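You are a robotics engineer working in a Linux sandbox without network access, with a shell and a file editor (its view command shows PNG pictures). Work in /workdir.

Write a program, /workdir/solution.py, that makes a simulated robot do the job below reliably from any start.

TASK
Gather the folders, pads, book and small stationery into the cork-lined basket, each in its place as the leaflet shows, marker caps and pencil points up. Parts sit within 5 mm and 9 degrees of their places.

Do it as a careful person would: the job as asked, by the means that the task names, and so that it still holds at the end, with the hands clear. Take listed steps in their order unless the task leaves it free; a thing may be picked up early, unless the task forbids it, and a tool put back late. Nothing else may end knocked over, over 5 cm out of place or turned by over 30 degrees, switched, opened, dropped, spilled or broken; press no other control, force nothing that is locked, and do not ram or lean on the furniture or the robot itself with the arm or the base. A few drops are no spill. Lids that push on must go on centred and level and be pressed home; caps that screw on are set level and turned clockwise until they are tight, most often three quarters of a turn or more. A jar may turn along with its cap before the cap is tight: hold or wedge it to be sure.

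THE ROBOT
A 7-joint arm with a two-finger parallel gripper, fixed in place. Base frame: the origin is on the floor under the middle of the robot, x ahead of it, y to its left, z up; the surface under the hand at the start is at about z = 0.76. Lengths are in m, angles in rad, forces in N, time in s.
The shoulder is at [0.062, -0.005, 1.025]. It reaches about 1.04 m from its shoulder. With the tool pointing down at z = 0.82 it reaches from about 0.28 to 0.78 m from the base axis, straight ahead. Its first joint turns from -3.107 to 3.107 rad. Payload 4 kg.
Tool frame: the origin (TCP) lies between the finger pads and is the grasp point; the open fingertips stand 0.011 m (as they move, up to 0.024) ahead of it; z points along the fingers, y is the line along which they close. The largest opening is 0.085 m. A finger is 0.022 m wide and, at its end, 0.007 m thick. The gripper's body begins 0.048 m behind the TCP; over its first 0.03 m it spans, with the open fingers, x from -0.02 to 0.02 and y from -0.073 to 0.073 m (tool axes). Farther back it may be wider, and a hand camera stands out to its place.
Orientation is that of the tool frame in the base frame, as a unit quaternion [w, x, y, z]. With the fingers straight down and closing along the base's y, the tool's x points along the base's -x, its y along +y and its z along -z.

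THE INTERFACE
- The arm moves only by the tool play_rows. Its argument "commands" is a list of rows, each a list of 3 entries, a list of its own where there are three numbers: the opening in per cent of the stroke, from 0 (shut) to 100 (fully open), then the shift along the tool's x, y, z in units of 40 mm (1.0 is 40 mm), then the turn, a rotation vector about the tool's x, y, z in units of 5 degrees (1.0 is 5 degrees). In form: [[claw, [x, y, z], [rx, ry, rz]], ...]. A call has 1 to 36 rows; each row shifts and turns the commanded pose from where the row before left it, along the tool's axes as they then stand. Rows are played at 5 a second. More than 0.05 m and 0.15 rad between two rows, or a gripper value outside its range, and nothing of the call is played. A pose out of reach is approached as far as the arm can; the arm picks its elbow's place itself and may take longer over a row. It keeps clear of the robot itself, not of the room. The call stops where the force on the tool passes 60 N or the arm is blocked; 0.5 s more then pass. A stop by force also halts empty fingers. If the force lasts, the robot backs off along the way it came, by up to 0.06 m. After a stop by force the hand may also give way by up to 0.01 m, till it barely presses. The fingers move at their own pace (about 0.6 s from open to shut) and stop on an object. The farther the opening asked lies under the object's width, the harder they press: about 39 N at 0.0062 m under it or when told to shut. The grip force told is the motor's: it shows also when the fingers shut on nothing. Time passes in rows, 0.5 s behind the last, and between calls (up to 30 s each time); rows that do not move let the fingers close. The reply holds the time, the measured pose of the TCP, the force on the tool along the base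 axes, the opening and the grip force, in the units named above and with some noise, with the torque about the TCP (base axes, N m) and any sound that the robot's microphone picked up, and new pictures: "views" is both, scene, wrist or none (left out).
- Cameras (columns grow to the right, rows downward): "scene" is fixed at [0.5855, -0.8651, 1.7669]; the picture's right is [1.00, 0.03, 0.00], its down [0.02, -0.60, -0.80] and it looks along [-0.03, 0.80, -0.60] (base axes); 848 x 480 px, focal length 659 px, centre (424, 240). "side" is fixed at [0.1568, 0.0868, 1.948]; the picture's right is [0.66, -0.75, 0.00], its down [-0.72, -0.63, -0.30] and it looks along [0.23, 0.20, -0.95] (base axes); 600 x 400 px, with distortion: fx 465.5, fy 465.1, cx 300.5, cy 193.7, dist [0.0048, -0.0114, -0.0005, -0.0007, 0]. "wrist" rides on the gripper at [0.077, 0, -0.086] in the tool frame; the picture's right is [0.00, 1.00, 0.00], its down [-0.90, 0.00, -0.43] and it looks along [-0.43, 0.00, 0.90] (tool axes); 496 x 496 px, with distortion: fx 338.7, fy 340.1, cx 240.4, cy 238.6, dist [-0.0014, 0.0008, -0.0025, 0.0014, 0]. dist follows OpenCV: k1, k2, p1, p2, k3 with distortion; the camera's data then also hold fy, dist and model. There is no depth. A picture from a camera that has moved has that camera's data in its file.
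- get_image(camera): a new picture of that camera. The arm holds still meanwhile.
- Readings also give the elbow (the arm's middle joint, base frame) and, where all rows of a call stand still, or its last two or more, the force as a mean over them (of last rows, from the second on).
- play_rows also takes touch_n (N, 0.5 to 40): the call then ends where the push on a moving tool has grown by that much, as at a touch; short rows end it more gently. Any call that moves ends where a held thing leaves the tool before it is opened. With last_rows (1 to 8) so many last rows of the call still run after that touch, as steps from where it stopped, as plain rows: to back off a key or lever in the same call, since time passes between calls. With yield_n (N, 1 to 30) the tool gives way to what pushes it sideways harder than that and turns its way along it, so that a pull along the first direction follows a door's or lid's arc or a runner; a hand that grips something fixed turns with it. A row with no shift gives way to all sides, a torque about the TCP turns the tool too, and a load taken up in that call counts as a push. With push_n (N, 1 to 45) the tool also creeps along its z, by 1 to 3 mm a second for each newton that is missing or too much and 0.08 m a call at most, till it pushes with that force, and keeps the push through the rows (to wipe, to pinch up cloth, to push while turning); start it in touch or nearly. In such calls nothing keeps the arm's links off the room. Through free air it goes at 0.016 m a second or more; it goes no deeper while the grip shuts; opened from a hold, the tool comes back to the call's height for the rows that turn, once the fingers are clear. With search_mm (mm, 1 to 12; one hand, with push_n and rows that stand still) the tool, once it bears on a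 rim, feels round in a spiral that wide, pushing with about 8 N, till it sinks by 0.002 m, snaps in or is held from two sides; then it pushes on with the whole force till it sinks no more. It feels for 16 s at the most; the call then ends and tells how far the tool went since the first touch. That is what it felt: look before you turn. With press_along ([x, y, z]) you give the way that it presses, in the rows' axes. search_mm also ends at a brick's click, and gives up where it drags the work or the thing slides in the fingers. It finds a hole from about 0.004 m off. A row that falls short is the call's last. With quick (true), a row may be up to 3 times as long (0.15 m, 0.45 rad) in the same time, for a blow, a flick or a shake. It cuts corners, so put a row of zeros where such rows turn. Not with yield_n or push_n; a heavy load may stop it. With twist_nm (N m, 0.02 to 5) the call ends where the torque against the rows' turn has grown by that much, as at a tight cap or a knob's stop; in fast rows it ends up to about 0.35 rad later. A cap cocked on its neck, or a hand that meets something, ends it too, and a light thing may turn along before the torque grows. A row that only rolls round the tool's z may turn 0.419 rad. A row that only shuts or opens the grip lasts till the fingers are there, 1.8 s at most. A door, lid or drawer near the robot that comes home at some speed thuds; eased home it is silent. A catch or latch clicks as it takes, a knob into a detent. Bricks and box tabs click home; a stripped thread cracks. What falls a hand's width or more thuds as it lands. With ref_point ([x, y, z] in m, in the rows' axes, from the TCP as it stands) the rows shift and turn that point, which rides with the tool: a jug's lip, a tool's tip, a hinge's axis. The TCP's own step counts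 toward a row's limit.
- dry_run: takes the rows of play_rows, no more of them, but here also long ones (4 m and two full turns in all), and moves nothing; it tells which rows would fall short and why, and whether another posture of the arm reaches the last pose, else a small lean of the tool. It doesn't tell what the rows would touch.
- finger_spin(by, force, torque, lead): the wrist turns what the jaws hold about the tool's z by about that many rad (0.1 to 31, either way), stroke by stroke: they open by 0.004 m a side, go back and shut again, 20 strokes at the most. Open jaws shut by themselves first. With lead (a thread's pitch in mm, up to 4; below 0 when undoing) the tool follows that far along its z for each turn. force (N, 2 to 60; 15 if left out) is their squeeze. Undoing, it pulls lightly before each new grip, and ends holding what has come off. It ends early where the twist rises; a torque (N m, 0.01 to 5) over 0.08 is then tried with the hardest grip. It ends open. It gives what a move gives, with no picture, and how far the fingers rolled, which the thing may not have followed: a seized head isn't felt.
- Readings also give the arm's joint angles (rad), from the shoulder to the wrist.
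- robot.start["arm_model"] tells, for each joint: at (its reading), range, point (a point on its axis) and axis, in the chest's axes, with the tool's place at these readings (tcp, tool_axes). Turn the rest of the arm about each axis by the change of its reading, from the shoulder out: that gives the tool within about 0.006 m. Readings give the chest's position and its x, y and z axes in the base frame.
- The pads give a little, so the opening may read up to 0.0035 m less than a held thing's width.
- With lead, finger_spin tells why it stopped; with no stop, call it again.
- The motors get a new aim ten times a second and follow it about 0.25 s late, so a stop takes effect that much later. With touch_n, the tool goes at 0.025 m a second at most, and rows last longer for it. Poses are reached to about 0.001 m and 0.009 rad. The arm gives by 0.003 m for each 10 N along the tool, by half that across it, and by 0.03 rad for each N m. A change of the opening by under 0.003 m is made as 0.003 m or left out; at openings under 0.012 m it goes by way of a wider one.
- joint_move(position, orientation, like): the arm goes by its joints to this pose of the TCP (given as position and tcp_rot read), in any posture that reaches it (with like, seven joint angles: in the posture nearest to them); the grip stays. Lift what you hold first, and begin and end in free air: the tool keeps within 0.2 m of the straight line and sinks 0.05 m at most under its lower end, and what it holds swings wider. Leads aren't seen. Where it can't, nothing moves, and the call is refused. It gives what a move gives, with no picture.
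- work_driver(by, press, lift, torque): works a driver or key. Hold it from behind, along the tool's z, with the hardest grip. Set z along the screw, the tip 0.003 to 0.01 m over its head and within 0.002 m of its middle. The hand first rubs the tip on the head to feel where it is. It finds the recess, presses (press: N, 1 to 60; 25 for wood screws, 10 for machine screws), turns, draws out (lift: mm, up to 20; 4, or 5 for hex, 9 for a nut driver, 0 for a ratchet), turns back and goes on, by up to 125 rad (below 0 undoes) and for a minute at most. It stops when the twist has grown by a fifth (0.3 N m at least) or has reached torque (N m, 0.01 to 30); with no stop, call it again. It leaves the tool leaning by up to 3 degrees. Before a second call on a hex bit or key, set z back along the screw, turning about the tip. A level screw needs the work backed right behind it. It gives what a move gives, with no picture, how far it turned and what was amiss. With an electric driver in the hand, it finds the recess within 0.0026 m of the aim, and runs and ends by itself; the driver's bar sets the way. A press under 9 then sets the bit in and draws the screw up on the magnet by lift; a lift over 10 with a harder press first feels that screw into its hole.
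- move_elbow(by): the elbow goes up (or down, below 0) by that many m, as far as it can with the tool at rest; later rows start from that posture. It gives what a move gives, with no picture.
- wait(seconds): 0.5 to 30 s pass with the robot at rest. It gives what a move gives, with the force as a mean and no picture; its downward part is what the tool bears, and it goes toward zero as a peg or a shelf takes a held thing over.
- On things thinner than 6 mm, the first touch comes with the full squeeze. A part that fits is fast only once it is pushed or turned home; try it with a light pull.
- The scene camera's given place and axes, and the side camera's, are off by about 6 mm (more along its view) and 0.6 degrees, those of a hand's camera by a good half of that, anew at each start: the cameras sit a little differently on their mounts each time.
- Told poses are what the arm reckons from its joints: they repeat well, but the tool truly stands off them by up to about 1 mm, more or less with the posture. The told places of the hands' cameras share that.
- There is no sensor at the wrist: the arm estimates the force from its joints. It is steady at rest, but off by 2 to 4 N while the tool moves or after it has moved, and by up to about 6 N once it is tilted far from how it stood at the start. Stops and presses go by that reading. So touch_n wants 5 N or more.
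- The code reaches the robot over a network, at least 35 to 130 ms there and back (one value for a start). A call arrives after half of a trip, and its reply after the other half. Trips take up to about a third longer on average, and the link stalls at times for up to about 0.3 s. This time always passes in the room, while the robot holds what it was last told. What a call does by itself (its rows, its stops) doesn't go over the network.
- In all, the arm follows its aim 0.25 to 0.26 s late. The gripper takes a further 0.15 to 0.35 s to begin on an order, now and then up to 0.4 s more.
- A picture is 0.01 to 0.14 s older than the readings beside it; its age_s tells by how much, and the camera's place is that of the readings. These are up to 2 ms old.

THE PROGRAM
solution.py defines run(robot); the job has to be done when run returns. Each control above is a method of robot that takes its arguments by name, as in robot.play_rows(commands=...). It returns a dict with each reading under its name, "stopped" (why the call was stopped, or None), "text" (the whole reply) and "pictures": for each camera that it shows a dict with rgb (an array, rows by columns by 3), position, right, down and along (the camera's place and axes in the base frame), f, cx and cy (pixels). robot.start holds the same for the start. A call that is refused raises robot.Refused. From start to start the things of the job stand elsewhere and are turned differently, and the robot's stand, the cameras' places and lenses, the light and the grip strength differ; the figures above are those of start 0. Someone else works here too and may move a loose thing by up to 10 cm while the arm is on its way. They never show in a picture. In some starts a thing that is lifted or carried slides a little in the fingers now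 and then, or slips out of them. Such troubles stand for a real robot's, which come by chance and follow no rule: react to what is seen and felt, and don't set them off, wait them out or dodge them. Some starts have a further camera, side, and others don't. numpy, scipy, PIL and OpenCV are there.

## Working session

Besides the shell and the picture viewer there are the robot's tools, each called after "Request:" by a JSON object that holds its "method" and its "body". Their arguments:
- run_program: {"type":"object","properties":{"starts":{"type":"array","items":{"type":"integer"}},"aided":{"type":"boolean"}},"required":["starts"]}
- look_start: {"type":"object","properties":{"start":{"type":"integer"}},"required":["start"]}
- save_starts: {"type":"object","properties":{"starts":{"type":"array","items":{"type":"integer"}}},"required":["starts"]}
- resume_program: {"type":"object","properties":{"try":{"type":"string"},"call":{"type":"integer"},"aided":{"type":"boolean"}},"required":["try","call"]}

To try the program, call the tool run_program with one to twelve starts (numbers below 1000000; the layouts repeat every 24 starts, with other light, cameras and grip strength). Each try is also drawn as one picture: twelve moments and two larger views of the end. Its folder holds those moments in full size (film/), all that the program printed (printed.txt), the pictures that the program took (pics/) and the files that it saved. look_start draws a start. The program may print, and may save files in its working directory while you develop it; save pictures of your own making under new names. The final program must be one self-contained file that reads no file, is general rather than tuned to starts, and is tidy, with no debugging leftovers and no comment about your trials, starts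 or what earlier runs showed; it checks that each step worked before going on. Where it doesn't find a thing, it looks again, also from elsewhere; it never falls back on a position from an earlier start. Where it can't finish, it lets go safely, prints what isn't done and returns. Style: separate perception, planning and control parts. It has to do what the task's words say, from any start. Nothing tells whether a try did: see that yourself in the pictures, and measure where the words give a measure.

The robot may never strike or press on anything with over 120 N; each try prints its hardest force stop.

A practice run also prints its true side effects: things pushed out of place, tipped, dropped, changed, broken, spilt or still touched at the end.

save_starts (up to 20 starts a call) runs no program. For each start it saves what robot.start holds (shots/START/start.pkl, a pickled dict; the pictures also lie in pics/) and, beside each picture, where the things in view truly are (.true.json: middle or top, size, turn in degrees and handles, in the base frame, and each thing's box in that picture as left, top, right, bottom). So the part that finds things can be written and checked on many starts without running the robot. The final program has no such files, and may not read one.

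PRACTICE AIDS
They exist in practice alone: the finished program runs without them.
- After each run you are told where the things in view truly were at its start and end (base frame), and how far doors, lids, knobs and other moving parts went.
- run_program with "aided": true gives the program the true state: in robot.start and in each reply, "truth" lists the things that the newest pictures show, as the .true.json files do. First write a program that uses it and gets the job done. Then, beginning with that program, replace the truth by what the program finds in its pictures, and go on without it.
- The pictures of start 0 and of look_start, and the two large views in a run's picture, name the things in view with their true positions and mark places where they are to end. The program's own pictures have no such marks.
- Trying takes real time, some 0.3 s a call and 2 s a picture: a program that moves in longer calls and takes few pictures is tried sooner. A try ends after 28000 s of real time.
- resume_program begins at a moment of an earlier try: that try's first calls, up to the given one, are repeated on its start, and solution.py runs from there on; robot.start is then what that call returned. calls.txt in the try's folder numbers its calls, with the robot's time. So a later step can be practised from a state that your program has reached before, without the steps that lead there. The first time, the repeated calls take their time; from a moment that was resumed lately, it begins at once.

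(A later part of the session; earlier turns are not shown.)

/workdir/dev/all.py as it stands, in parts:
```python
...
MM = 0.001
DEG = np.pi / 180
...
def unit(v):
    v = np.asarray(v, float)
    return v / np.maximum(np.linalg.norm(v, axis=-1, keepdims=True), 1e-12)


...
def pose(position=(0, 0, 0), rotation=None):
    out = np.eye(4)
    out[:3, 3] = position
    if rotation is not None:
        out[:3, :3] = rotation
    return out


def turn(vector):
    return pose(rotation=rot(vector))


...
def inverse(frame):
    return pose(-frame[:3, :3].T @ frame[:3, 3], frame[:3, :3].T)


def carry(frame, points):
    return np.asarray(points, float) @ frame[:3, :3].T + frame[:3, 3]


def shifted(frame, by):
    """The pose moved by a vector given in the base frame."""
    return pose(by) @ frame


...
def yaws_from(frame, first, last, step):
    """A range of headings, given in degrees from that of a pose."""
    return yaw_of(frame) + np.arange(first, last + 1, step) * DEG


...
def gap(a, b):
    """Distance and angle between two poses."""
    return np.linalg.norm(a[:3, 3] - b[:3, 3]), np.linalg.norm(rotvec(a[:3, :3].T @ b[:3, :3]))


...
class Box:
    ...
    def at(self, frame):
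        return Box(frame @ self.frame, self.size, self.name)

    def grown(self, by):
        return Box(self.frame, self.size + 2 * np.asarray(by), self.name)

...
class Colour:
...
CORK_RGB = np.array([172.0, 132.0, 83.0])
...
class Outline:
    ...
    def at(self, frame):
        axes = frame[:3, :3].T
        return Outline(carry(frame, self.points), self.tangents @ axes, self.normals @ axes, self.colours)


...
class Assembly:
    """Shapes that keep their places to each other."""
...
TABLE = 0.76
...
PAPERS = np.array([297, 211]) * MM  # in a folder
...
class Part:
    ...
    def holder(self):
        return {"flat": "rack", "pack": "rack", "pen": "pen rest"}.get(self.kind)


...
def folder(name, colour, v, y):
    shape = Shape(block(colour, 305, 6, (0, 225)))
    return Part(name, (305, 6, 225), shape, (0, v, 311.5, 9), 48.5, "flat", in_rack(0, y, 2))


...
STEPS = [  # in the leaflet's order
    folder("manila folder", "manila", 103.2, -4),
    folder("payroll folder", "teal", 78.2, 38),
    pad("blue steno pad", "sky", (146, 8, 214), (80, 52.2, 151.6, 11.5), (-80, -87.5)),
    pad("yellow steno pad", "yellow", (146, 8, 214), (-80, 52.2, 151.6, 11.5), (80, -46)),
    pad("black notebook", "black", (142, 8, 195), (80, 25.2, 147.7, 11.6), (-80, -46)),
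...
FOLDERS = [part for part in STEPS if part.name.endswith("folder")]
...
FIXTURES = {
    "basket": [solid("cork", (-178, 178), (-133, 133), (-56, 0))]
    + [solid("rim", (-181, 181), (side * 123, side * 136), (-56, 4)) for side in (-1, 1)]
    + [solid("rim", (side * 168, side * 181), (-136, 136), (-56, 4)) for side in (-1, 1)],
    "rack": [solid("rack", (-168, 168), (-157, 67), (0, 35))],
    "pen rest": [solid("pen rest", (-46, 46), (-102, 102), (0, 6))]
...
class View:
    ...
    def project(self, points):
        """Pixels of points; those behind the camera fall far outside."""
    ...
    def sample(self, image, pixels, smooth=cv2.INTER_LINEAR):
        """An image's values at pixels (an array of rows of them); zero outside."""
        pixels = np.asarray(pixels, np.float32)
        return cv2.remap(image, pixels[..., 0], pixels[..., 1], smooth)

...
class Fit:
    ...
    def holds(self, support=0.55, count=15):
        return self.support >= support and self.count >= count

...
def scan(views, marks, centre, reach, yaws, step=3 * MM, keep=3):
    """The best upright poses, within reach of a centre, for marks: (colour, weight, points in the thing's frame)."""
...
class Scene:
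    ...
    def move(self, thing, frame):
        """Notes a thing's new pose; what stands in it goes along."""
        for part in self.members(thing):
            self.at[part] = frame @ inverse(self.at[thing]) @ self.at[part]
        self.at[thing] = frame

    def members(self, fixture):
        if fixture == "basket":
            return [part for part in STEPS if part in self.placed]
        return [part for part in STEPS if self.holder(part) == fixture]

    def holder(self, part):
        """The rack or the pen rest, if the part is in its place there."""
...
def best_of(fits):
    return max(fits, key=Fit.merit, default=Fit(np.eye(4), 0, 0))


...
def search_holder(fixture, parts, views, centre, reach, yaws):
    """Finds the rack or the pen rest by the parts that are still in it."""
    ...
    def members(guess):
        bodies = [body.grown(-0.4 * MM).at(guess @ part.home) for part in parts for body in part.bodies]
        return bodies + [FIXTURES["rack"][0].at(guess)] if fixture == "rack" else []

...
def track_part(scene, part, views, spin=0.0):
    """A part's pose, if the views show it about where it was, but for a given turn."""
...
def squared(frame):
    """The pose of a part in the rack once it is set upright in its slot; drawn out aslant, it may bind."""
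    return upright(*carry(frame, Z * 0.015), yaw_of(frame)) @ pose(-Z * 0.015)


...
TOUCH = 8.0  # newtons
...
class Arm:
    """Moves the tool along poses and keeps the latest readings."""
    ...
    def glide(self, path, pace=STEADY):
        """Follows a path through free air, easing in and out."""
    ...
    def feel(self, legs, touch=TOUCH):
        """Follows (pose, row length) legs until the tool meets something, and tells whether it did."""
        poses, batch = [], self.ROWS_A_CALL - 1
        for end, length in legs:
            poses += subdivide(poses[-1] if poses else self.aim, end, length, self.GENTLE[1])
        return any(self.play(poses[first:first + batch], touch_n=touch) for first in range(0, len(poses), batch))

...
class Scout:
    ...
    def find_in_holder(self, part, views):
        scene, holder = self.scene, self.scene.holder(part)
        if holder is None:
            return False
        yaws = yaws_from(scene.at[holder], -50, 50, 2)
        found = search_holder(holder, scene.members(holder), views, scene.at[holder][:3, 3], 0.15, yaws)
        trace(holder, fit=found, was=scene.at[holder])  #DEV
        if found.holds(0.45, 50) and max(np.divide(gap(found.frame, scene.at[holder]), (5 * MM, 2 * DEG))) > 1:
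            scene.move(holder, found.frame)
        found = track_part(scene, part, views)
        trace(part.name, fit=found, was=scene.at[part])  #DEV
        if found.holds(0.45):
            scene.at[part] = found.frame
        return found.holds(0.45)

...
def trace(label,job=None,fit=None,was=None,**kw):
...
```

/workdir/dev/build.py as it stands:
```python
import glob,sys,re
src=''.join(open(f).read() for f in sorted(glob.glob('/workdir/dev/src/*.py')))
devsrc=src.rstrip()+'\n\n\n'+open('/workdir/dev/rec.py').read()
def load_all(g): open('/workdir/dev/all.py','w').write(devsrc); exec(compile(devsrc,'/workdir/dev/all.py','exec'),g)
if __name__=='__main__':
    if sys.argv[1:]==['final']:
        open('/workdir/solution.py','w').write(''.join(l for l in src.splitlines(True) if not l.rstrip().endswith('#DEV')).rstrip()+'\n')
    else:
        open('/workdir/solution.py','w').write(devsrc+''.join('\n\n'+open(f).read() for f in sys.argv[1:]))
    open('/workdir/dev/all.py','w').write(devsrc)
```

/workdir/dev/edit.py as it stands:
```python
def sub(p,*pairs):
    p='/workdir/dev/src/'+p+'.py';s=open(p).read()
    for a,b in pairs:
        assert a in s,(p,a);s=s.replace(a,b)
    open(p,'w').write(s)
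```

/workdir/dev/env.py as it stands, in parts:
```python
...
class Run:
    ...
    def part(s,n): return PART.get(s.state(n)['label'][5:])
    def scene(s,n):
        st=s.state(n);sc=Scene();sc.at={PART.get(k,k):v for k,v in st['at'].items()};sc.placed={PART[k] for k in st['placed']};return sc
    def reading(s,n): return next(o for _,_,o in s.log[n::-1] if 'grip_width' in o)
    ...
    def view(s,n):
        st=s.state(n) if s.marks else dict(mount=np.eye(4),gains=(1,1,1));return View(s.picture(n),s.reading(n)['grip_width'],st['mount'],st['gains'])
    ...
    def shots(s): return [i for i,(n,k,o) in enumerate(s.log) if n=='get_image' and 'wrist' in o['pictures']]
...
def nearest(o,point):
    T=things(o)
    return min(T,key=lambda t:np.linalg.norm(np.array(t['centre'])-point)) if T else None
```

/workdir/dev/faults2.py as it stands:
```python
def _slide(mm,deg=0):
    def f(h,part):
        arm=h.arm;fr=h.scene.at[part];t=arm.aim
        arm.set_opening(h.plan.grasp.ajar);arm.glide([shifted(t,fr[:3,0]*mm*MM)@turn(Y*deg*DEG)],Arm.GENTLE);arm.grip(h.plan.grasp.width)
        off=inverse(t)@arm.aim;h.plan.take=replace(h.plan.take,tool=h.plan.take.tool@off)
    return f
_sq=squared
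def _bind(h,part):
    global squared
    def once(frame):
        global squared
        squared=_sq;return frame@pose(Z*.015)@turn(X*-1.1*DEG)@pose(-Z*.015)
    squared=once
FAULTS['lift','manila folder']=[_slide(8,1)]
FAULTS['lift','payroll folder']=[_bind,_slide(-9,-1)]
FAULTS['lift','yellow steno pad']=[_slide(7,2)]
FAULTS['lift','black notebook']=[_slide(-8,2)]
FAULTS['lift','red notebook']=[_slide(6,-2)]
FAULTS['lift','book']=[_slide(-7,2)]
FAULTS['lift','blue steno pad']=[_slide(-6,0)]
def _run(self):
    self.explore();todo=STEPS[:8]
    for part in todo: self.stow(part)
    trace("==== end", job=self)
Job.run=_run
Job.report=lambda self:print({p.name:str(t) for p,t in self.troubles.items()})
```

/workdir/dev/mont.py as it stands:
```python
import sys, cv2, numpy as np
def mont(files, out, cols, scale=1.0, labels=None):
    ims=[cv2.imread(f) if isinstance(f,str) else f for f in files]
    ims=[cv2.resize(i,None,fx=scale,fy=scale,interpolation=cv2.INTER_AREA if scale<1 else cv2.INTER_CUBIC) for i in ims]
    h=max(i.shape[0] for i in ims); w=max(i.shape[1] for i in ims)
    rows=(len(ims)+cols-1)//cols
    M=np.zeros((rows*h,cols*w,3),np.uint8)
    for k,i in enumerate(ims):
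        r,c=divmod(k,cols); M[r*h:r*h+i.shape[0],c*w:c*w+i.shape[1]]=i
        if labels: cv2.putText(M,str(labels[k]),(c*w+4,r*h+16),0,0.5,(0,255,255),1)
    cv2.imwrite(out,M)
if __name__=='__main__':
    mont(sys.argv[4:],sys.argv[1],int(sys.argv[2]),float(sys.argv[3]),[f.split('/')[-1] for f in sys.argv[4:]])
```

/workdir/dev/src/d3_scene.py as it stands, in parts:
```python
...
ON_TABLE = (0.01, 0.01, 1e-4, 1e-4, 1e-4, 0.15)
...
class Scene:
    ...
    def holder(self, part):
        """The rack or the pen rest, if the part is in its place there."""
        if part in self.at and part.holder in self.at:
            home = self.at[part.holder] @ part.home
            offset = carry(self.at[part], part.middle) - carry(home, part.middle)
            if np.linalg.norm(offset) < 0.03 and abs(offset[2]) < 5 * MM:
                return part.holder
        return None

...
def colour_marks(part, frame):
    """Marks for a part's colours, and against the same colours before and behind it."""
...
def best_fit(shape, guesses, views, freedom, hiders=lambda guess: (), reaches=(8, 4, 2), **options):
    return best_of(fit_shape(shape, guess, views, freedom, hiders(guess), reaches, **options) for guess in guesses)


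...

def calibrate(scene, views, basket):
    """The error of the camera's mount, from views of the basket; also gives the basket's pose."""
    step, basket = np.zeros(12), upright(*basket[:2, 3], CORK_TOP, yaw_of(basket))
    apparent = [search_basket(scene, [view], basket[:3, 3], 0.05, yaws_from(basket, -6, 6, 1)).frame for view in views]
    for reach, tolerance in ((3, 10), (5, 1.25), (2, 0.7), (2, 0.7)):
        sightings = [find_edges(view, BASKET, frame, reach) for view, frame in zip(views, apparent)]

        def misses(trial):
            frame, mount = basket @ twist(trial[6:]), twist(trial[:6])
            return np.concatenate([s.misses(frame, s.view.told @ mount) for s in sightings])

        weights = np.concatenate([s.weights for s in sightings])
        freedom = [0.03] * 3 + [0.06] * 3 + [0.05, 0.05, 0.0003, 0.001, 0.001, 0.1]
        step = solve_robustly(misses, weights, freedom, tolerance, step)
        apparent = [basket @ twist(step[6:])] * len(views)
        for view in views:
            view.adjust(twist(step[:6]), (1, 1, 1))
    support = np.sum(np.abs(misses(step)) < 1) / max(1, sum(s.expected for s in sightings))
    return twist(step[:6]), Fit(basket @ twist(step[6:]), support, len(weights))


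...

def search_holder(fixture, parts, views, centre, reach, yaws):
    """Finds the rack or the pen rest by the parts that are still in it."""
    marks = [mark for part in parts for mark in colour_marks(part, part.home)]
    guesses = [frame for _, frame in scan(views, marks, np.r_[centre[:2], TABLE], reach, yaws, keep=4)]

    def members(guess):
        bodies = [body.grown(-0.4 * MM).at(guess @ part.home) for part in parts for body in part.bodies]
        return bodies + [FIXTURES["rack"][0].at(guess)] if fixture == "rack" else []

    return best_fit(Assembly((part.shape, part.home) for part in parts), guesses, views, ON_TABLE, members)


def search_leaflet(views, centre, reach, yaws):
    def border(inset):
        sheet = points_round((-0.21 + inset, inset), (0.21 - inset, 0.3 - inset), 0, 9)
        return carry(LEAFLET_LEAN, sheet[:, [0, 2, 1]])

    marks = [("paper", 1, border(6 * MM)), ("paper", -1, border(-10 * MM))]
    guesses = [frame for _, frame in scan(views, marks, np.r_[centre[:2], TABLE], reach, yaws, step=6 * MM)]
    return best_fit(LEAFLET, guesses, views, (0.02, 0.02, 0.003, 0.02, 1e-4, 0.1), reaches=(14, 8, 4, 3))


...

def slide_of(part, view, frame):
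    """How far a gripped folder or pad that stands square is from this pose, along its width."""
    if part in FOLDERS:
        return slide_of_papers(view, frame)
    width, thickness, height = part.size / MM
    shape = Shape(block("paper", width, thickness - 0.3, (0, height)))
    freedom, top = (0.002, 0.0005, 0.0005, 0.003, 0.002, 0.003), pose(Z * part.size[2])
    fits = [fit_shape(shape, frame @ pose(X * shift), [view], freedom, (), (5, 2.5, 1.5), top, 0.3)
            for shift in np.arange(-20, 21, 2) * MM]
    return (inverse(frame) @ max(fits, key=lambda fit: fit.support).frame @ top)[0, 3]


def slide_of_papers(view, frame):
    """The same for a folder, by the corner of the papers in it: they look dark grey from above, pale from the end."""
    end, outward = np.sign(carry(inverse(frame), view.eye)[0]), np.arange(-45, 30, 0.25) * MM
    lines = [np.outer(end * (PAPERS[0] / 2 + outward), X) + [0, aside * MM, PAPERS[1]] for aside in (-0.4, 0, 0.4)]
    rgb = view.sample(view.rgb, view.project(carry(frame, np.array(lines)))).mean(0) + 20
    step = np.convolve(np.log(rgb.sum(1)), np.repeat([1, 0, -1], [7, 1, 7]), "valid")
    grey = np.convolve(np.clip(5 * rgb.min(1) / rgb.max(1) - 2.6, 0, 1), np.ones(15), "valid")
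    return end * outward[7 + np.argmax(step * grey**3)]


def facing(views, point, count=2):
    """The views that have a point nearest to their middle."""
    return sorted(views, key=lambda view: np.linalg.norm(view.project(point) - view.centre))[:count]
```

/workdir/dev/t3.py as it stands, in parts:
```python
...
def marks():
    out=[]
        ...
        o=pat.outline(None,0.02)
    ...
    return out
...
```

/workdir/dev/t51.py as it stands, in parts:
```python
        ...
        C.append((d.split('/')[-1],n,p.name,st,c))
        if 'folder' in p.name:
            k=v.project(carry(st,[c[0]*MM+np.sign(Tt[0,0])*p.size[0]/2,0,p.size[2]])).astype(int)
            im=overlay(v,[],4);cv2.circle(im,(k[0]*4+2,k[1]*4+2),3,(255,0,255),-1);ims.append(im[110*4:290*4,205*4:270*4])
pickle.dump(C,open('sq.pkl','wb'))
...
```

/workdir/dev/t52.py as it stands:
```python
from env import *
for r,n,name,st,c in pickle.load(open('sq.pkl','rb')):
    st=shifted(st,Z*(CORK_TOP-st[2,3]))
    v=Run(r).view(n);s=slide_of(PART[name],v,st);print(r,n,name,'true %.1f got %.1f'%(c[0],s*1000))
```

```bash
cd /workdir/dev; cat > e5.py <<'E'
from edit import sub
sub('c1_shapes',('''    "sky":''','''    "dull teal": Colour((110, 190), (0.18, 1), (0.15, 2)),  # thin edges that blur with what lies beside them
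    "sky":'''))
sub('c2_things',('folder("payroll folder", "teal"','folder("payroll folder", "dull teal"'))
sub('d3_scene',('def track_part(scene, part, views, spin=0.0):','def track_part(scene, part, views, spin=0 * Z):'),
('scene.at[part] @ turn(Z * spin), np.eye(4)','scene.at[part] @ turn(spin), np.eye(4)'))
sub('g_scout',('''        found = track_part(scene, part, views)
''','''        leans = (0, 2, -2, 4, -4) if holder == "rack" else (0,)
        found = best_of(track_part(scene, part, views, X * lean * DEG) for lean in leans)
'''),
('''                other, found = sorted((track_part(scene, part, views, spin) for spin in (0, np.pi)), key=Fit.merit)
''','''                other, found = sorted((track_part(scene, part, views, Z * spin) for spin in (0, np.pi)), key=Fit.merit)
'''))
sub('h_handler',('''        """Lifts the gripped part and tells whether it came free; one that takes the rack along is lowered again."""
        arm, width, racked = self.arm, self.arm.opening, self.scene.holder(part) == "rack"
''','''        """Lifts the gripped part and tells whether it came free; one that binds in the rack is lowered again."""
        arm, take, width = self.arm, self.plan.take, self.arm.opening
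'''),
('''        if racked:
            tool = squared(self.scene.at[part]) @ self.plan.take.tool
        with contextlib.suppress(OutOfReach):
            arm.glide([tool, shifted(tool, Z * self.plan.take.lift)], Arm.GENTLE)
        binds = racked and (arm.opening > width + MM or arm.burden > 9)
        if binds:
            arm.feel([(tool, 3 * MM)], 3 * TOUCH)
        return not binds
''','''        if self.scene.holder(part) != "rack":
            arm.glide([shifted(tool, Z * take.lift)], Arm.GENTLE)
            return True
        tool = squared(self.scene.at[part]) @ take.tool
        arm.glide([tool], Arm.GENTLE)
        binds = arm.feel([(shifted(tool, Z * take.lift), 3 * MM)]) or arm.opening > width + MM
        if binds:
            arm.feel([(tool, 2 * MM)], 2 * TOUCH)
        return not binds
'''))
sub('f_control',('''    @property
    def burden(self):
        return -self.reading["wrist_force"][2]

''',''))
E
python3 e5.py; cat > t55.py <<'E'
from env import *
# rack searches, re-run
for d in sorted(sum([glob.glob(f'/workdir/runs/{a}*') for a in ('015','017','018','019','020')],[])):
    if not os.path.exists(d+'/snap.pkl') or d.endswith('018_start105'): continue
    R=Run(d.split('/')[-1]);T=open(d+'/trace.txt').read().splitlines()
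    for l in T:
        w=l.split()
        if w[1]=='rack' and w[2]=='sup' and int(w[0])>R.marks[0]:
            n=int(w[0]);m=max(k for k in R.marks if k<n);p=R.part(n);sc=R.scene(n);V=[R.view(i) for i in R.shots() if m<i<=n]
            f=search_holder('rack',sc.members('rack'),V,sc.at['rack'][:3,3],.15,yaws_from(sc.at['rack'],-50,50,2))
            dd=inverse(sc.at['rack'])@f.frame
            if gap(f.frame,sc.at['rack'])[0]>.005: sc.move('rack',f.frame)
            g=best_of(track_part(sc,p,V,X*a*DEG) for a in (0,2,-2,4,-4));c=carry(g.frame,p.middle);t=nearest(R.reading(n),c)
            print(d[-11:],n,p.name,len(V),'was',w[3],'now %.2f n %d'%(f.support,f.count),np.round(dd[:2,3]*1000),'part %.2f'%g.support,'err',np.round(g.frame[:3,:3].T@(c-t['centre'])*1000,0),t['tilt'])
E
python3 t55.py; for r in 017 018; do grep -h " rack sup" ../runs/$r*/trace.txt | awk '$1<45{printf "%s ",$4}'; done
```

```text
017_start53 164 battery pack 2 was 0.36 now 0.36 n 132 [-0.  0.] part 0.63 err [-1. -1.  0.] 0
017_start53 169 battery pack 2 was 0.42 now 0.42 n 159 [1. 0.] part 0.62 err [-1. -1.  0.] 0
017_start53 174 battery pack 2 was 0.47 now 0.47 n 123 [ 2. -0.] part 0.62 err [-1. -1.  0.] 0
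017_start53 179 battery pack 2 was 0.43 now 0.43 n 159 [1. 0.] part 0.64 err [-1. -1.  0.] 0
017_start53 184 battery pack 2 was 0.43 now 0.43 n 157 [1. 0.] part 0.65 err [-1. -1.  0.] 0
017_start53 1699 battery pack 2 was 0.24 now 0.24 n 51 [-7.  2.] part 0.60 err [-1. -2.  0.] 0
017_start53 1704 battery pack 2 was 0.34 now 0.34 n 49 [-2. -2.] part 0.65 err [-1. -1.  0.] 0
017_start53 1709 battery pack 2 was 0.35 now 0.35 n 49 [-2. -3.] part 0.64 err [-1. -1.  0.] 0
017_start53 1714 battery pack 2 was 0.32 now 0.32 n 55 [-1. -2.] part 0.61 err [-1. -1.  0.] 0
017_start53 1719 battery pack 2 was 0.29 now 0.29 n 56 [-1. -3.] part 0.64 err [-1. -1.  0.] 0
017_start53 1724 battery pack 2 was 0.32 now 0.32 n 49 [-2. -2.] part 0.63 err [-1. -1.  0.] 0
017_start53 2018 battery pack 2 was 0.30 now 0.30 n 56 [-1. -3.] part 0.60 err [-0. -1.  0.] 0
017_start53 2023 battery pack 2 was 0.32 now 0.32 n 51 [-4.  0.] part 0.63 err [-1. -1.  0.] 0
017_start53 2028 battery pack 2 was 0.32 now 0.32 n 49 [-0. -3.] part 0.63 err [-1. -1.  0.] 0
017_start53 2033 battery pack 2 was 0.30 now 0.30 n 56 [-2. -2.] part 0.64 err [-1. -1.  0.] 0
017_start53 2038 battery pack 2 was 0.28 now 0.28 n 52 [-0. -3.] part 0.65 err [-0. -1.  0.] 0
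017_start53 2043 battery pack 2 was 0.27 now 0.27 n 52 [-4. -2.] part 0.62 err [-1. -1.  0.] 0
017_start53 2064 battery pack 2 was 0.37 now 0.37 n 49 [-1.  0.] part 0.65 err [-1. -1.  0.] 0
017_start53 2069 battery pack 2 was 0.31 now 0.31 n 56 [-1. -3.] part 0.63 err [-1. -1.  0.] 0
017_start53 2074 battery pack 2 was 0.34 now 0.34 n 49 [-0.  0.] part 0.63 err [-1. -1.  0.] 0
017_start53 2079 battery pack 2 was 0.35 now 0.35 n 51 [ 0. -0.] part 0.63 err [-1. -1.  0.] 0
017_start53 2084 battery pack 2 was 0.36 now 0.36 n 51 [ 0. -0.] part 0.64 err [-1. -1.  0.] 0
017_start53 2089 battery pack 2 was 0.29 now 0.29 n 55 [-1. -3.] part 0.63 err [-1. -1.  0.] 0
017_start55 129 payroll folder 2 was 0.60 now 0.57 n 648 [ 2. -0.] part 0.93 err [-1. -2. -1.] 2
017_start72 124 black notebook 2 was 0.43 now 0.43 n 389 [1. 0.] part 0.62 err [-2.  1.  0.] 0
017_start83 207 book 2 was 0.66 now 0.66 n 149 [-0.  0.] part 0.71 err [-1. -1.  0.] 0
18_start104 46 manila folder 2 was 0.57 now 0.60 n 1007 [ 0. -0.] part 0.81 err [-1.  1. -0.] 2
18_start104 216 black notebook 2 was 0.40 now 0.40 n 552 [ 2. -0.] part 0.69 err [-1.  0.  0.] 0
18_start104 232 black notebook 2 was 0.42 now 0.42 n 597 [ 1. -0.] part 0.69 err [-1.  1.  0.] 0
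18_start104 248 black notebook 2 was 0.41 now 0.41 n 607 [1. 0.] part 0.69 err [-1.  1. -0.] 0
18_start104 264 black notebook 2 was 0.41 now 0.41 n 609 [ 2. -0.] part 0.70 err [-1.  1. -0.] 0
18_start104 280 black notebook 2 was 0.41 now 0.41 n 607 [2. 0.] part 0.70 err [-1.  1. -0.] 0
18_start104 667 manila folder 2 was 0.21 now 0.21 n 302 [ 69. -11.] part 0.36 err [ 85.  -0. -16.] 6
18_start104 672 manila folder 2 was 0.25 now 0.25 n 292 [ 30. -10.] part 0.46 err [ 45.  -2. -16.] 6
18_start104 677 manila folder 2 was 0.23 now 0.23 n 289 [ 28. -10.] part 0.32 err [ 43.  -8. -16.] 6
18_start104 682 manila folder 2 was 0.22 now 0.22 n 288 [29. -9.] part 0.44 err [ 44.  -1. -16.] 6
18_start104 687 manila folder 2 was 0.21 now 0.21 n 307 [ 76. -13.] part 0.41 err [ 91.  -0. -16.] 6
18_start104 692 manila folder 2 was 0.26 now 0.26 n 288 [30. -9.] part 0.52 err [ 45.  -2. -16.] 6
18_start104 698 black notebook 2 was 0.32 now 0.32 n 236 [17. -0.] part 0.63 err [16.  1. -1.] 0
18_start104 705 black notebook 2 was 0.15 now 0.15 n 274 [-10. -21.] part 0.52 err [ -9. -11.  -2.] 0
18_start104 712 black notebook 2 was 0.30 now 0.30 n 235 [22.  0.] part 0.61 err [22.  1. -1.] 0
18_start104 719 black notebook 2 was 0.16 now 0.16 n 273 [ -9. -21.] part 0.51 err [ -9. -11.  -2.] 0
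18_start104 726 black notebook 2 was 0.15 now 0.15 n 283 [ 61. -22.] part 0.26 err [ 62. -25.  -0.] 0
18_start104 733 black notebook 2 was 0.16 now 0.16 n 284 [ 61. -22.] part 0.24 err [ 62. -24.  -1.] 0
18_start104 744 manila folder 2 was 0.29 now 0.29 n 310 [ 76. -11.] part 0.48 err [ 91.  -1. -15.] 6
18_start104 749 manila folder 2 was 0.26 now 0.26 n 307 [ 89. -11.] part 0.45 err [104.  -4. -16.] 6
18_start104 754 manila folder 2 was 0.26 now 0.26 n 288 [28. -9.] part 0.50 err [ 43.  -1. -15.] 6
18_start104 759 manila folder 2 was 0.24 now 0.24 n 296 [51. -9.] part 0.56 err [ 66.  -0. -15.] 6
18_start104 764 manila folder 2 was 0.25 now 0.25 n 286 [24. -9.] part 0.57 err [ 39.  -0. -15.] 6
18_start104 769 manila folder 2 was 0.26 now 0.26 n 288 [29. -9.] part 0.61 err [ 44.  -0. -15.] 6
18_start104 775 black notebook 2 was 0.35 now 0.35 n 249 [ 1. -0.] part 0.69 err [-1.  1. -1.] 0
18_start104 782 black notebook 2 was 0.16 now 0.16 n 272 [ -9. -21.] part 0.53 err [ -9. -11.  -3.] 0
18_start104 789 black notebook 2 was 0.31 now 0.31 n 238 [24. -0.] part 0.61 err [23.  1. -1.] 0
18_start104 796 black notebook 2 was 0.31 now 0.31 n 239 [17. -1.] part 0.63 err [16.  1. -1.] 0
18_start104 803 black notebook 2 was 0.32 now 0.32 n 238 [17.  0.] part 0.63 err [16.  1. -1.] 0
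18_start104 810 black notebook 2 was 0.30 now 0.30 n 238 [25. -1.] part 0.61 err [24.  1. -1.] 0
18_start104 821 manila folder 2 was 0.28 now 0.28 n 306 [ 74. -10.] part 0.49 err [ 89.  -5. -15.] 6
18_start104 826 manila folder 2 was 0.25 now 0.25 n 287 [50. -8.] part 0.51 err [ 65.  -0. -15.] 6
18_start104 831 manila folder 2 was 0.24 now 0.24 n 298 [ 88. -10.] part 0.42 err [103.  -3. -15.] 6
18_start104 836 manila folder 2 was 0.24 now 0.24 n 287 [18. -9.] part 0.56 err [ 34.  -4. -15.] 6
18_start104 841 manila folder 2 was 0.25 now 0.25 n 307 [ 92. -11.] part 0.45 err [107.  -3. -15.] 6
18_start104 846 manila folder 2 was 0.24 now 0.24 n 295 [ 91. -10.] part 0.47 err [106.  -3. -15.] 6
18_start104 852 black notebook 2 was 0.16 now 0.16 n 270 [ -3. -20.] part 0.54 err [ -2. -11.  -3.] 0
18_start104 859 black notebook 2 was 0.15 now 0.15 n 283 [ 60. -22.] part 0.24 err [ 61. -25.  -1.] 0
18_start104 866 black notebook 2 was 0.16 now 0.16 n 271 [ -1. -20.] part 0.57 err [  0. -11.  -3.] 0
18_start104 873 black notebook 2 was 0.31 now 0.31 n 238 [25.  0.] part 0.60 err [25.  1. -1.] 0
18_start104 880 black notebook 2 was 0.32 now 0.32 n 235 [17. -0.] part 0.63 err [17.  1. -1.] 0
18_start104 887 black notebook 2 was 0.31 now 0.31 n 236 [23. -0.] part 0.61 err [22.  1. -1.] 0
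018_start77 221 book 2 was 0.60 now 0.60 n 147 [3. 0.] part 0.68 err [-2.  2.  0.] 0
018_start79 384 battery pack 2 was 0.34 now 0.34 n 139 [-2. -0.] part 0.50 err [0. 0. 1.] 0
018_start79 403 battery pack 2 was 0.28 now 0.28 n 173 [ 2. -1.] part 0.11 err [-60. -21.  20.] 90
018_start79 405 battery pack 3 was 0.32 now 0.32 n 291 [ 2. -1.] part 0.15 err [-61. -15.  18.] 90
018_start79 408 battery pack 4 was 0.30 now 0.30 n 282 [-0. -1.] part 0.12 err [-60. -15.  18.] 90
018_start79 412 battery pack 6 was 0.07 now 0.27 n 419 [ 1. -1.] part 0.08 err [-60. -15.  17.] 90
019_start33 148 payroll folder 2 was 0.41 now 0.49 n 687 [ 9. -0.] part 0.74 err [ 9.  0. -1.] 2
020_start32 92 payroll folder 2 was 0.35 now 0.36 n 709 [-10.  18.] part 0.65 err [-12.  -1.  -1.] 2
020_start32 94 payroll folder 3 was 0.49 now 0.49 n 1106 [ 0. 18.] part 0.68 err [-1. -1. -1.] 2
020_start32 96 payroll folder 4 was 0.46 now 0.48 n 1137 [ 0. 18.] part 0.66 err [-0. -1. -1.] 2
020_start32 274 red notebook 2 was 0.45 now 0.44 n 438 [2. 0.] part 0.68 err [-2. -1.  0.] 0
020_start50 84 payroll folder 2 was 0.38 now 0.38 n 755 [ 1. 49.] part 0.10 err [ -2. -79.  80.] 102
020_start50 86 payroll folder 3 was 0.45 now 0.45 n 1287 [ 1. 49.] part 0.10 err [ -3. -78.  81.] 102
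020_start50 88 payroll folder 4 was 0.43 now 0.43 n 1401 [ 1. 49.] part 0.19 err [ -1. -81.  83.] 102
020_start57 90 payroll folder 2 was 0.39 now 0.39 n 814 [-26.  29.] part 0.03 err [68. 94. 26.] 0
020_start57 92 payroll folder 3 was 0.43 now 0.43 n 1310 [-26.  29.] part 0.09 err [67. 94. 24.] 0
020_start57 95 payroll folder 4 was 0.40 now 0.40 n 1407 [ 0. 29.] part 0.06 err [-68.  97.  17.] 0
020_start57 106 blue steno pad 2 was 0.56 now 0.56 n 830 [-12.  29.] part 0.65 err [ 0.  2. -0.] 0
0.55 0.57 0.59 0.63 0.58 0.61 0.61 0.62 0.62 0.60 0.55 0.63 0.62 0.57 0.59 0.67 0.59 0.63 0.64 0.64 0.62 0.63 0.63 
```

```bash
cd /workdir/dev; cat > t56.py <<'E'
from env import *
import re
for d in sorted(sum([glob.glob(f'/workdir/runs/{a}*') for a in ('012','015','017','018')],[])):
    if not os.path.exists(d+'/trace.txt') or d.endswith('018_start105'): continue
    T=open(d+'/trace.txt').read().splitlines();cur=None;out=[];prev=''
    for l in T:
        if '====' in l: cur=l.split('==== ')[1].split(' t=')[0];continue
        w=l.split()
        if 'TROUBLE' in l and 'not where' in l or 'doubted' in l: out.append((w[0],cur,'doubt' if 'doubt' in l else 'nw'))
        m=re.search(r'^ *\d+ (.*) sup (\S+) n \d+ d (\S+) (\S+) (\S+) r \S+ \S+ (\S+)',l)
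        if m and out and len(out[-1])==3 and float(m[2])>.45 and m[1] not in('track','near'): out[-1]+=('%s %.0f,%.0f r%.0f'%(m[1],float(m[3]),float(m[4]),float(m[6])),)
    if out: print(d[-11:],out[:4])
E
python3 t56.py | cut -c1-230
```

```text
012_start31 [('195', 'battery pack', 'nw', 'battery pack 0,0 r4')]
015_start48 [('465', 'pink cube', 'nw', 'pink cube 83,-15 r1')]
015_start49 [('379', 'red stapler', 'nw', 'red stapler -25,-51 r-0')]
015_start50 [('389', 'blue marker', 'doubt', 'basket 0,1 r0')]
015_start52 [('451', 'red stapler', 'nw', 'red stapler 90,11 r-0')]
015_start59 [('311', 'left pencil', 'doubt', 'basket -0,-0 r0')]
017_start53 [('482', 'blue marker', 'doubt', 'basket -1,0 r-0'), ('576', 'yellow stapler', 'doubt', 'basket -1,0 r-0'), ('644', 'yellow stapler', 'doubt', 'basket 0,0 r0'), ('1009', 'teal charger', 'nw', 'basket -0,0 r-0')]
017_start55 [('123', 'payroll folder', 'nw', 'rack 2,-0 r0'), ('328', 'left pencil', 'doubt', 'basket -1,-1 r0'), ('363', 'right pencil', 'doubt', 'basket -0,0 r-0')]
017_start73 [('323', 'left pencil', 'doubt', 'basket 1,-0 r0'), ('468', 'yellow stapler', 'doubt', 'basket -3,1 r-0')]
017_start75 [('465', 'red marker', 'doubt', 'basket 0,0 r0')]
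018_start79 [('377', 'battery pack', 'nw', 'battery pack 0,0 r-0'), ('590', 'yellow stapler', 'nw', 'yellow stapler 28,45 r1')]
018_start82 [('491', 'pink cube', 'nw', 'pink cube 97,12 r-7')]
018_start98 [('462', 'grey charger', 'nw', 'grey charger 4,-11 r7')]
```

```bash
cd /workdir/dev; cat > e6.py <<'E'
from edit import sub
sub('d3_scene',('''    return best_fit(Assembly((part.shape, part.home) for part in parts), guesses, views, ON_TABLE, members)
''','''    contents = Assembly((part.shape, part.home) for part in parts)
    rough = best_fit(contents, guesses, views, ON_TABLE, members).frame
    lengthwise = [rough @ pose(X * shift) for shift in np.arange(-28, 29, 7) * MM]
    return best_fit(contents, lengthwise, views, ON_TABLE, members)
'''))
sub('g_scout',('''        yaws = yaws_from(scene.at[holder], -50, 50, 2)
        found = search_holder(holder, scene.members(holder), views, scene.at[holder][:3, 3], 0.15, yaws)
        trace(holder, fit=found, was=scene.at[holder])  #DEV
        if found.holds(0.45, 50) and max(np.divide(gap(found.frame, scene.at[holder]), (5 * MM, 2 * DEG))) > 1:
            scene.move(holder, found.frame)
''','''        frame, members = scene.at[holder], scene.members(holder)
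        found = search_holder(holder, members, views, frame[:3, 3], 0.15, yaws_from(frame, -50, 50, 2))
        trace(holder, fit=found, was=frame)  #DEV
        if found.holds(0.38, 50) and found.support > fit_holder(holder, members, views, [frame]).support + 0.12:
            scene.move(holder, found.frame)
'''))
s=open('src/d3_scene.py').read()
a=s.index('def search_holder');b=s.index('def search_leaflet')
s=s[:a]+'''def fit_holder(fixture, parts, views, guesses):
    """Fits the rack or the pen rest by the parts that are still in it."""
    def members(guess):
        bodies = [body.grown(-0.4 * MM).at(guess @ part.home) for part in parts for body in part.bodies]
        return bodies + [FIXTURES["rack"][0].at(guess)] if fixture == "rack" else []

    return best_fit(Assembly((part.shape, part.home) for part in parts), guesses, views, ON_TABLE, members)


def search_holder(fixture, parts, views, centre, reach, yaws):
    """Finds the rack or the pen rest; where it is along its parts shows least, so that is tried out last."""
    marks = [mark for part in parts for mark in colour_marks(part, part.home)]
    guesses = [frame for _, frame in scan(views, marks, np.r_[centre[:2], TABLE], reach, yaws, keep=4)]
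    rough = fit_holder(fixture, parts, views, guesses).frame
    return fit_holder(fixture, parts, views, [rough @ pose(X * shift) for shift in np.arange(-28, 29, 7) * MM])


'''+s[b:]
open('src/d3_scene.py','w').write(s)
E
python3 e6.py; cat > t55.py <<'E'
from env import *
for d in sorted(sum([glob.glob(f'/workdir/runs/{a}*') for a in ('017','018','019','020')],[])):
    if not os.path.exists(d+'/snap.pkl'): continue
    R=Run(d.split('/')[-1]);T=open(d+'/trace.txt').read().splitlines();out=[]
    for l in T:
        w=l.replace('pen rest','pen_rest').split();n=int(w[0]);h=w[1].replace('_',' ')
        if h in('rack','pen rest') and w[2]=='sup':
            if n<=R.marks[0]:
                sc=R.scene(n+1);c=[int(x.split()[0]) for x in T if 'calibrate' in x][-1];V=[R.view(i) for i in R.shots() if c<i<=n];B=sc.at['basket']
                centre=carry(B,X*(-.36 if h=='rack' else .34));parts=[p for p in STEPS if p.holder==h]
                f=search_holder(h,parts,facing(V,centre),centre,.25,yaws_from(B,30,150,2))
                def err(fr): 
                    c=np.array([carry(fr@p.home,p.middle) for p in parts]);return np.round(np.mean([fr[:3,:3].T@(x-nearest(R.log[0][2],x)['centre']) for x in c],0)[:2]*1000,1)
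                out.append('%s %s>%.2f %s>%s'%(h[:3],w[3],f.support,err(sc.at[h]),err(f.frame)))
            elif h=='rack' and d[-11:-8] in('019','020'):
                m=max(k for k in R.marks if k<n);sc=R.scene(n);V=[R.view(i) for i in R.shots() if m<i<=n];M=sc.members('rack')
                f=search_holder('rack',M,V,sc.at['rack'][:3,3],.15,yaws_from(sc.at['rack'],-50,50,2))
                out.append('\n    %d %.2f vs %.2f %s'%(n,f.support,fit_holder('rack',M,V,[sc.at['rack']]).support,np.round((inverse(sc.at['rack'])@f.frame)[:2,3]*1000)))
    print(d[-11:],*out)
E
python3 t55.py
```

```text
017_start53 rac 0.55>0.57 [-1.3 -1.1]>[-1.4 -1. ] pen 0.87>0.87 [0.3 0.4]>[0.3 0.4]
017_start55 rac 0.57>0.55 [-2.  -2.6]>[-1.9 -2.6] pen 0.76>0.76 [-2.2  1.6]>[-2.   1.6]
017_start58 rac 0.59>0.63 [0.4 0.5]>[0.5 0.6] pen 0.86>0.86 [ 0.7 -0.3]>[ 0.7 -0.3]
017_start72 rac 0.63>0.65 [-0.2 -0.7]>[-0.3 -0.7] pen 0.90>0.90 [-0.  -0.7]>[-0.  -0.7]
017_start73 rac 0.58>0.59 [ 1.  -3.1]>[ 1.  -3.1] pen 0.84>0.84 [-1.6 -1.5]>[-1.6 -1.5]
017_start74 rac 0.61>0.61 [-0.1 -0.6]>[-0.1 -0.5] pen 0.82>0.82 [0.1 0.4]>[0.2 0.4]
017_start75 rac 0.61>0.64 [-0.5 -0.9]>[-0.4 -1. ] pen 0.85>0.85 [ 0.4 -1.5]>[ 0.4 -1.6]
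017_start76 rac 0.62>0.65 [ 0.4 -0.1]>[ 0.7 -0.2] pen 0.89>0.89 [ 0.7 -0.7]>[ 0.7 -0.7]
017_start78
017_start80 rac 0.62>0.64 [-2.  -0.3]>[-2.  -0.3] pen 0.83>0.83 [-0.8 -0.2]>[-0.8 -0.2]
017_start81 rac 0.60>0.63 [ 0.9 -0.5]>[ 1.  -0.5] pen 0.89>0.89 [ 1.  -0.7]>[ 1.  -0.7]
017_start83 rac 0.55>0.58 [-0.6 -1.2]>[-0.3 -1.1] pen 0.84>0.84 [-0.3 -0.3]>[-0.3 -0.4]
18_start100 rac 0.63>0.65 [-0.7  0.3]>[-0.6  0.3] pen 0.92>0.92 [-0.1  0.7]>[-0.1  0.7]
18_start104 rac 0.62>0.64 [-0.5  0.3]>[-0.3  0.3] pen 0.83>0.83 [-0.4 -0.3]>[-0.4 -0.3]
18_start105 rac 0.57>0.64 [-0.6 -0.6]>[-0.3 -0.7] pen 0.83>0.83 [-1.  -0.1]>[-1.  -0.1]
18_start107 rac 0.59>0.65 [ 1.3 -0.5]>[ 1.5 -0.5] pen 0.90>0.90 [ 1.3 -0.5]>[ 1.3 -0.5]
018_start77 rac 0.67>0.67 [-2.3  1. ]>[-2.2  1. ] pen 0.90>0.90 [-0.5  2. ]>[-0.5  2. ]
018_start78 rac 0.59>0.65 [-1.2 -0.5]>[-1.1 -0.5] pen 0.86>0.87 [-0.4 -0.1]>[-0.4 -0.1]
018_start79 rac 0.63>0.68 [0.  0.6]>[0.8 0.6] pen 0.87>0.87 [0.8 0.8]>[0.8 0.8]
018_start82 rac 0.64>0.67 [ 0.5 -0.9]>[-0.7 -0.8] pen 0.89>0.90 [-0.9 -0.5]>[-0.8 -0.4]
018_start96 rac 0.64>0.65 [-1.2 -0.6]>[-1.2 -0.6] pen 0.89>0.89 [-0.2  0.9]>[-0.2  0.9]
018_start97 rac 0.62>0.63 [-0.7  0.2]>[-0.7  0.2] pen 0.87>0.87 [-0.2  0.1]>[-0.2  0.1]
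018_start98 rac 0.63>0.67 [-0.6 -0.3]>[-0.5 -0.3] pen 0.89>0.89 [ 0.2 -0.8]>[ 0.2 -0.8]
018_start99 rac 0.63>0.66 [-1.3  0.1]>[-1.6  0. ] pen 0.89>0.89 [-0.2 -0.2]>[-0.3 -0.2]
019_start32 rac 0.64>0.65 [ 0.8 -0.6]>[ 0.8 -0.6] pen 0.87>0.87 [ 0.4 -1.2]>[ 0.4 -1.2]
019_start33 rac 0.56>0.60 [-0.5 -0.1]>[-0.3 -0. ] pen 0.86>0.86 [ 0.3 -0.6]>[ 0.3 -0.6] 
    148 0.56 vs 0.55 [ 1. -0.]
020_start32 rac 0.61>0.65 [ 0.9 -0.6]>[ 1.1 -0.5] pen 0.86>0.87 [ 0.2 -1.4]>[ 0.2 -1.4] 
    92 0.43 vs 0.10 [ 1. 18.] 
    94 0.48 vs 0.10 [ 1. 18.] 
    96 0.46 vs 0.09 [ 1. 18.] 
    274 0.44 vs 0.44 [2. 0.]
020_start50 rac 0.60>0.62 [-1.5  0.1]>[-1.6  0.1] pen 0.85>0.85 [0.4 0.6]>[0.4 0.6] 
    84 0.42 vs 0.07 [ 1. 49.] 
    86 0.45 vs 0.08 [ 1. 49.] 
    88 0.42 vs 0.08 [ 1. 49.]
020_start57 rac 0.48>0.63 [12.4  0.1]>[0.7 0.2] pen 0.88>0.88 [ 0.2 -0.1]>[ 0.2 -0.1] 
    90 0.45 vs 0.11 [-11.  29.] 
    92 0.50 vs 0.07 [-12.  29.] 
    95 0.46 vs 0.06 [-12.  29.] 
    106 0.55 vs 0.02 [-12.  29.]
```

```bash
cd /workdir/dev; sed -i "s/if 'folder' in p.name:/if 'folder' not in p.name:/; s/^cv2.imwrite.*/cv2.imwrite('\/tmp\/a.png',np.hstack(ims))/; s/ims.append(im\[110\*4:290\*4,205\*4:270\*4\])/ims.append(im[110*4:290*4,212*4:262*4])/" t51.py; python3 t51.py | grep -v "^/019_start3. .* folder\|s/011\|/012"
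```

```text
/019_start33 213 yellow steno pad -12.0 true [-12.2   0.5 110.5] 2  35.7 of 36.2 stopped False
/020_start32 56 manila folder -11.0 true [-11.5  -1.9 114.5] 0  48.7 of 48.2 stopped False
/020_start32 146 yellow steno pad -6.7 true [-12.   -1.3 110.5] 2  4.5 of 48.2 stopped True
/020_start32 160 yellow steno pad -7.2 true [ -7.8  -1.5 108.5] 0  46.2 of 48.2 stopped False
/020_start50 56 manila folder -11.5 true [ -8.7  -0.4 114.5] 0  46.7 of 48.2 stopped False
/020_start50 116 blue steno pad 4.3 true [  8.8  -0.  108.5] 0  49.4 of 48.2 stopped False
/020_start50 153 yellow steno pad -19.0 true [-11.6   0.8 108.5] 0  0.7 of 48.2 stopped True
/020_start50 167 yellow steno pad 2.1 true [  6.8  -0.5 108.5] 0  48.4 of 48.2 stopped False
/020_start57 54 manila folder -19.8 true [-18.9  -1.5 116.5] 1  47.4 of 48.2 stopped False
/020_start57 155 yellow steno pad -18.2 true [-13.8  -0.6 110.6] 2  47.2 of 48.2 stopped False
```

View /tmp/a.png

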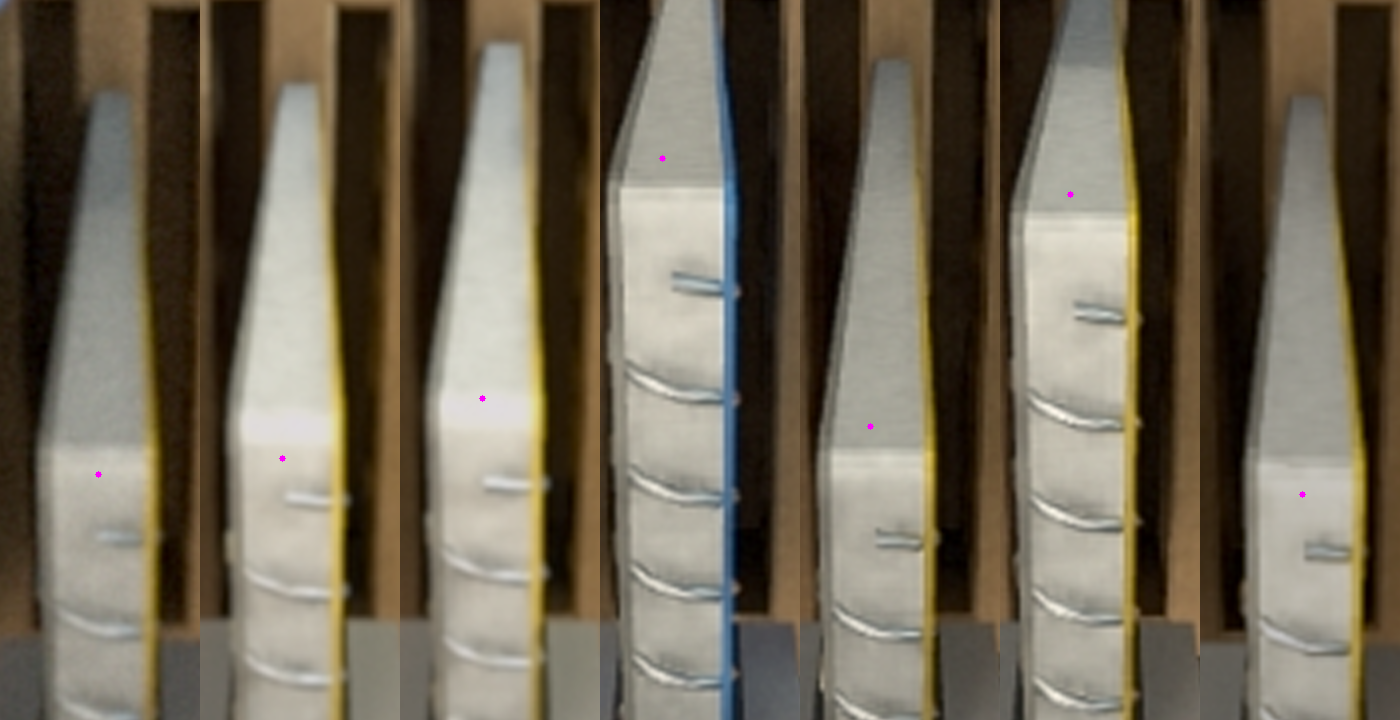

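```bash
cd /workdir/dev; python3 - <<'E'
s=open('src/d3_scene.py').read()
a=s.index('def slide_of(');b=s.index('def facing')
s=s[:a]+'''def slide_of(part, view, frame):
    """How far a folder or pad that stands on the cork is from this pose, along its width, seen from over its end.

    A pad's foot shows against the cork. The papers in a folder look dark grey from above and pale from the end.
    """
    end, outward = np.sign(carry(inverse(frame), view.eye)[0]), np.arange(-45, 30, 0.25) * MM
    width, height = PAPERS if part in FOLDERS else (part.size[0], 0)
    lines = [np.outer(end * (width / 2 + outward), X) + [0, aside * MM, height] for aside in (-0.4, 0, 0.4)]
    rgb = view.sample(view.rgb, view.project(carry(frame, np.array(lines)))).mean(0) + 1

    def around(values, before, after):
        return np.convolve(values, np.repeat([after, 0, before], [9, 1, 9]), "valid")

    if part in FOLDERS:
        grey = np.clip(5 * (rgb.min(1) + 20) / (rgb.max(1) + 20) - 2.6, 0, 1)
        step = around(np.log(rgb.sum(1) + 60), -1, 1) * around(grey, 1, 1) ** 3
    else:
        step = around(np.maximum(0.2 - np.linalg.norm(unit(rgb) - unit(CORK_RGB), axis=1), 0), -1, 1)
    return end * outward[9 + np.argmax(step)]


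'''+s[b:]
open('src/d3_scene.py','w').write(s)
E
python3 t52.py
```

```text
011_start0 53 manila folder true 2.1 got 2.8
011_start2 63 manila folder true 1.4 got 0.0
012_start31 52 manila folder true 4.0 got 0.8
019_start32 56 manila folder true -13.5 got -13.2
019_start32 70 manila folder true -36.1 got -35.8
019_start32 84 manila folder true -20.6 got -19.5
019_start32 113 manila folder true -17.7 got -17.2
019_start32 127 manila folder true -15.6 got -15.5
019_start32 141 manila folder true -6.4 got -6.8
019_start32 170 manila folder true -7.1 got -8.0
019_start32 218 payroll folder true 24.0 got -1.8
019_start33 59 manila folder true -11.0 got -12.5
019_start33 73 manila folder true -10.3 got -11.8
019_start33 89 manila folder true -11.7 got -13.8
019_start33 119 manila folder true -8.7 got -9.5
019_start33 213 yellow steno pad true -12.2 got -15.5
020_start32 56 manila folder true -11.5 got -11.0
020_start32 146 yellow steno pad true -12.0 got -13.8
020_start32 160 yellow steno pad true -7.8 got -6.8
020_start50 56 manila folder true -8.7 got -11.5
020_start50 116 blue steno pad true 8.8 got 7.8
020_start50 153 yellow steno pad true -11.6 got -12.8
020_start50 167 yellow steno pad true 6.8 got 6.5
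020_start57 54 manila folder true -18.9 got -19.8
020_start57 155 yellow steno pad true -13.8 got -17.8
```

```bash
cd /workdir/dev; python3 - <<'E'
s=open('/workdir/dev/faults2.py').read()
s=s.replace("_slide(-8,2)","_slide(-8,0)").replace("_slide(6,-2)","_slide(8,0)").replace("_slide(-7,2)","_slide(-8,0)")
open('/workdir/dev/faults2.py','w').write(s)
E
cd ..; python3 dev/build.py dev/faults2.py
```

```text
(no output)
```

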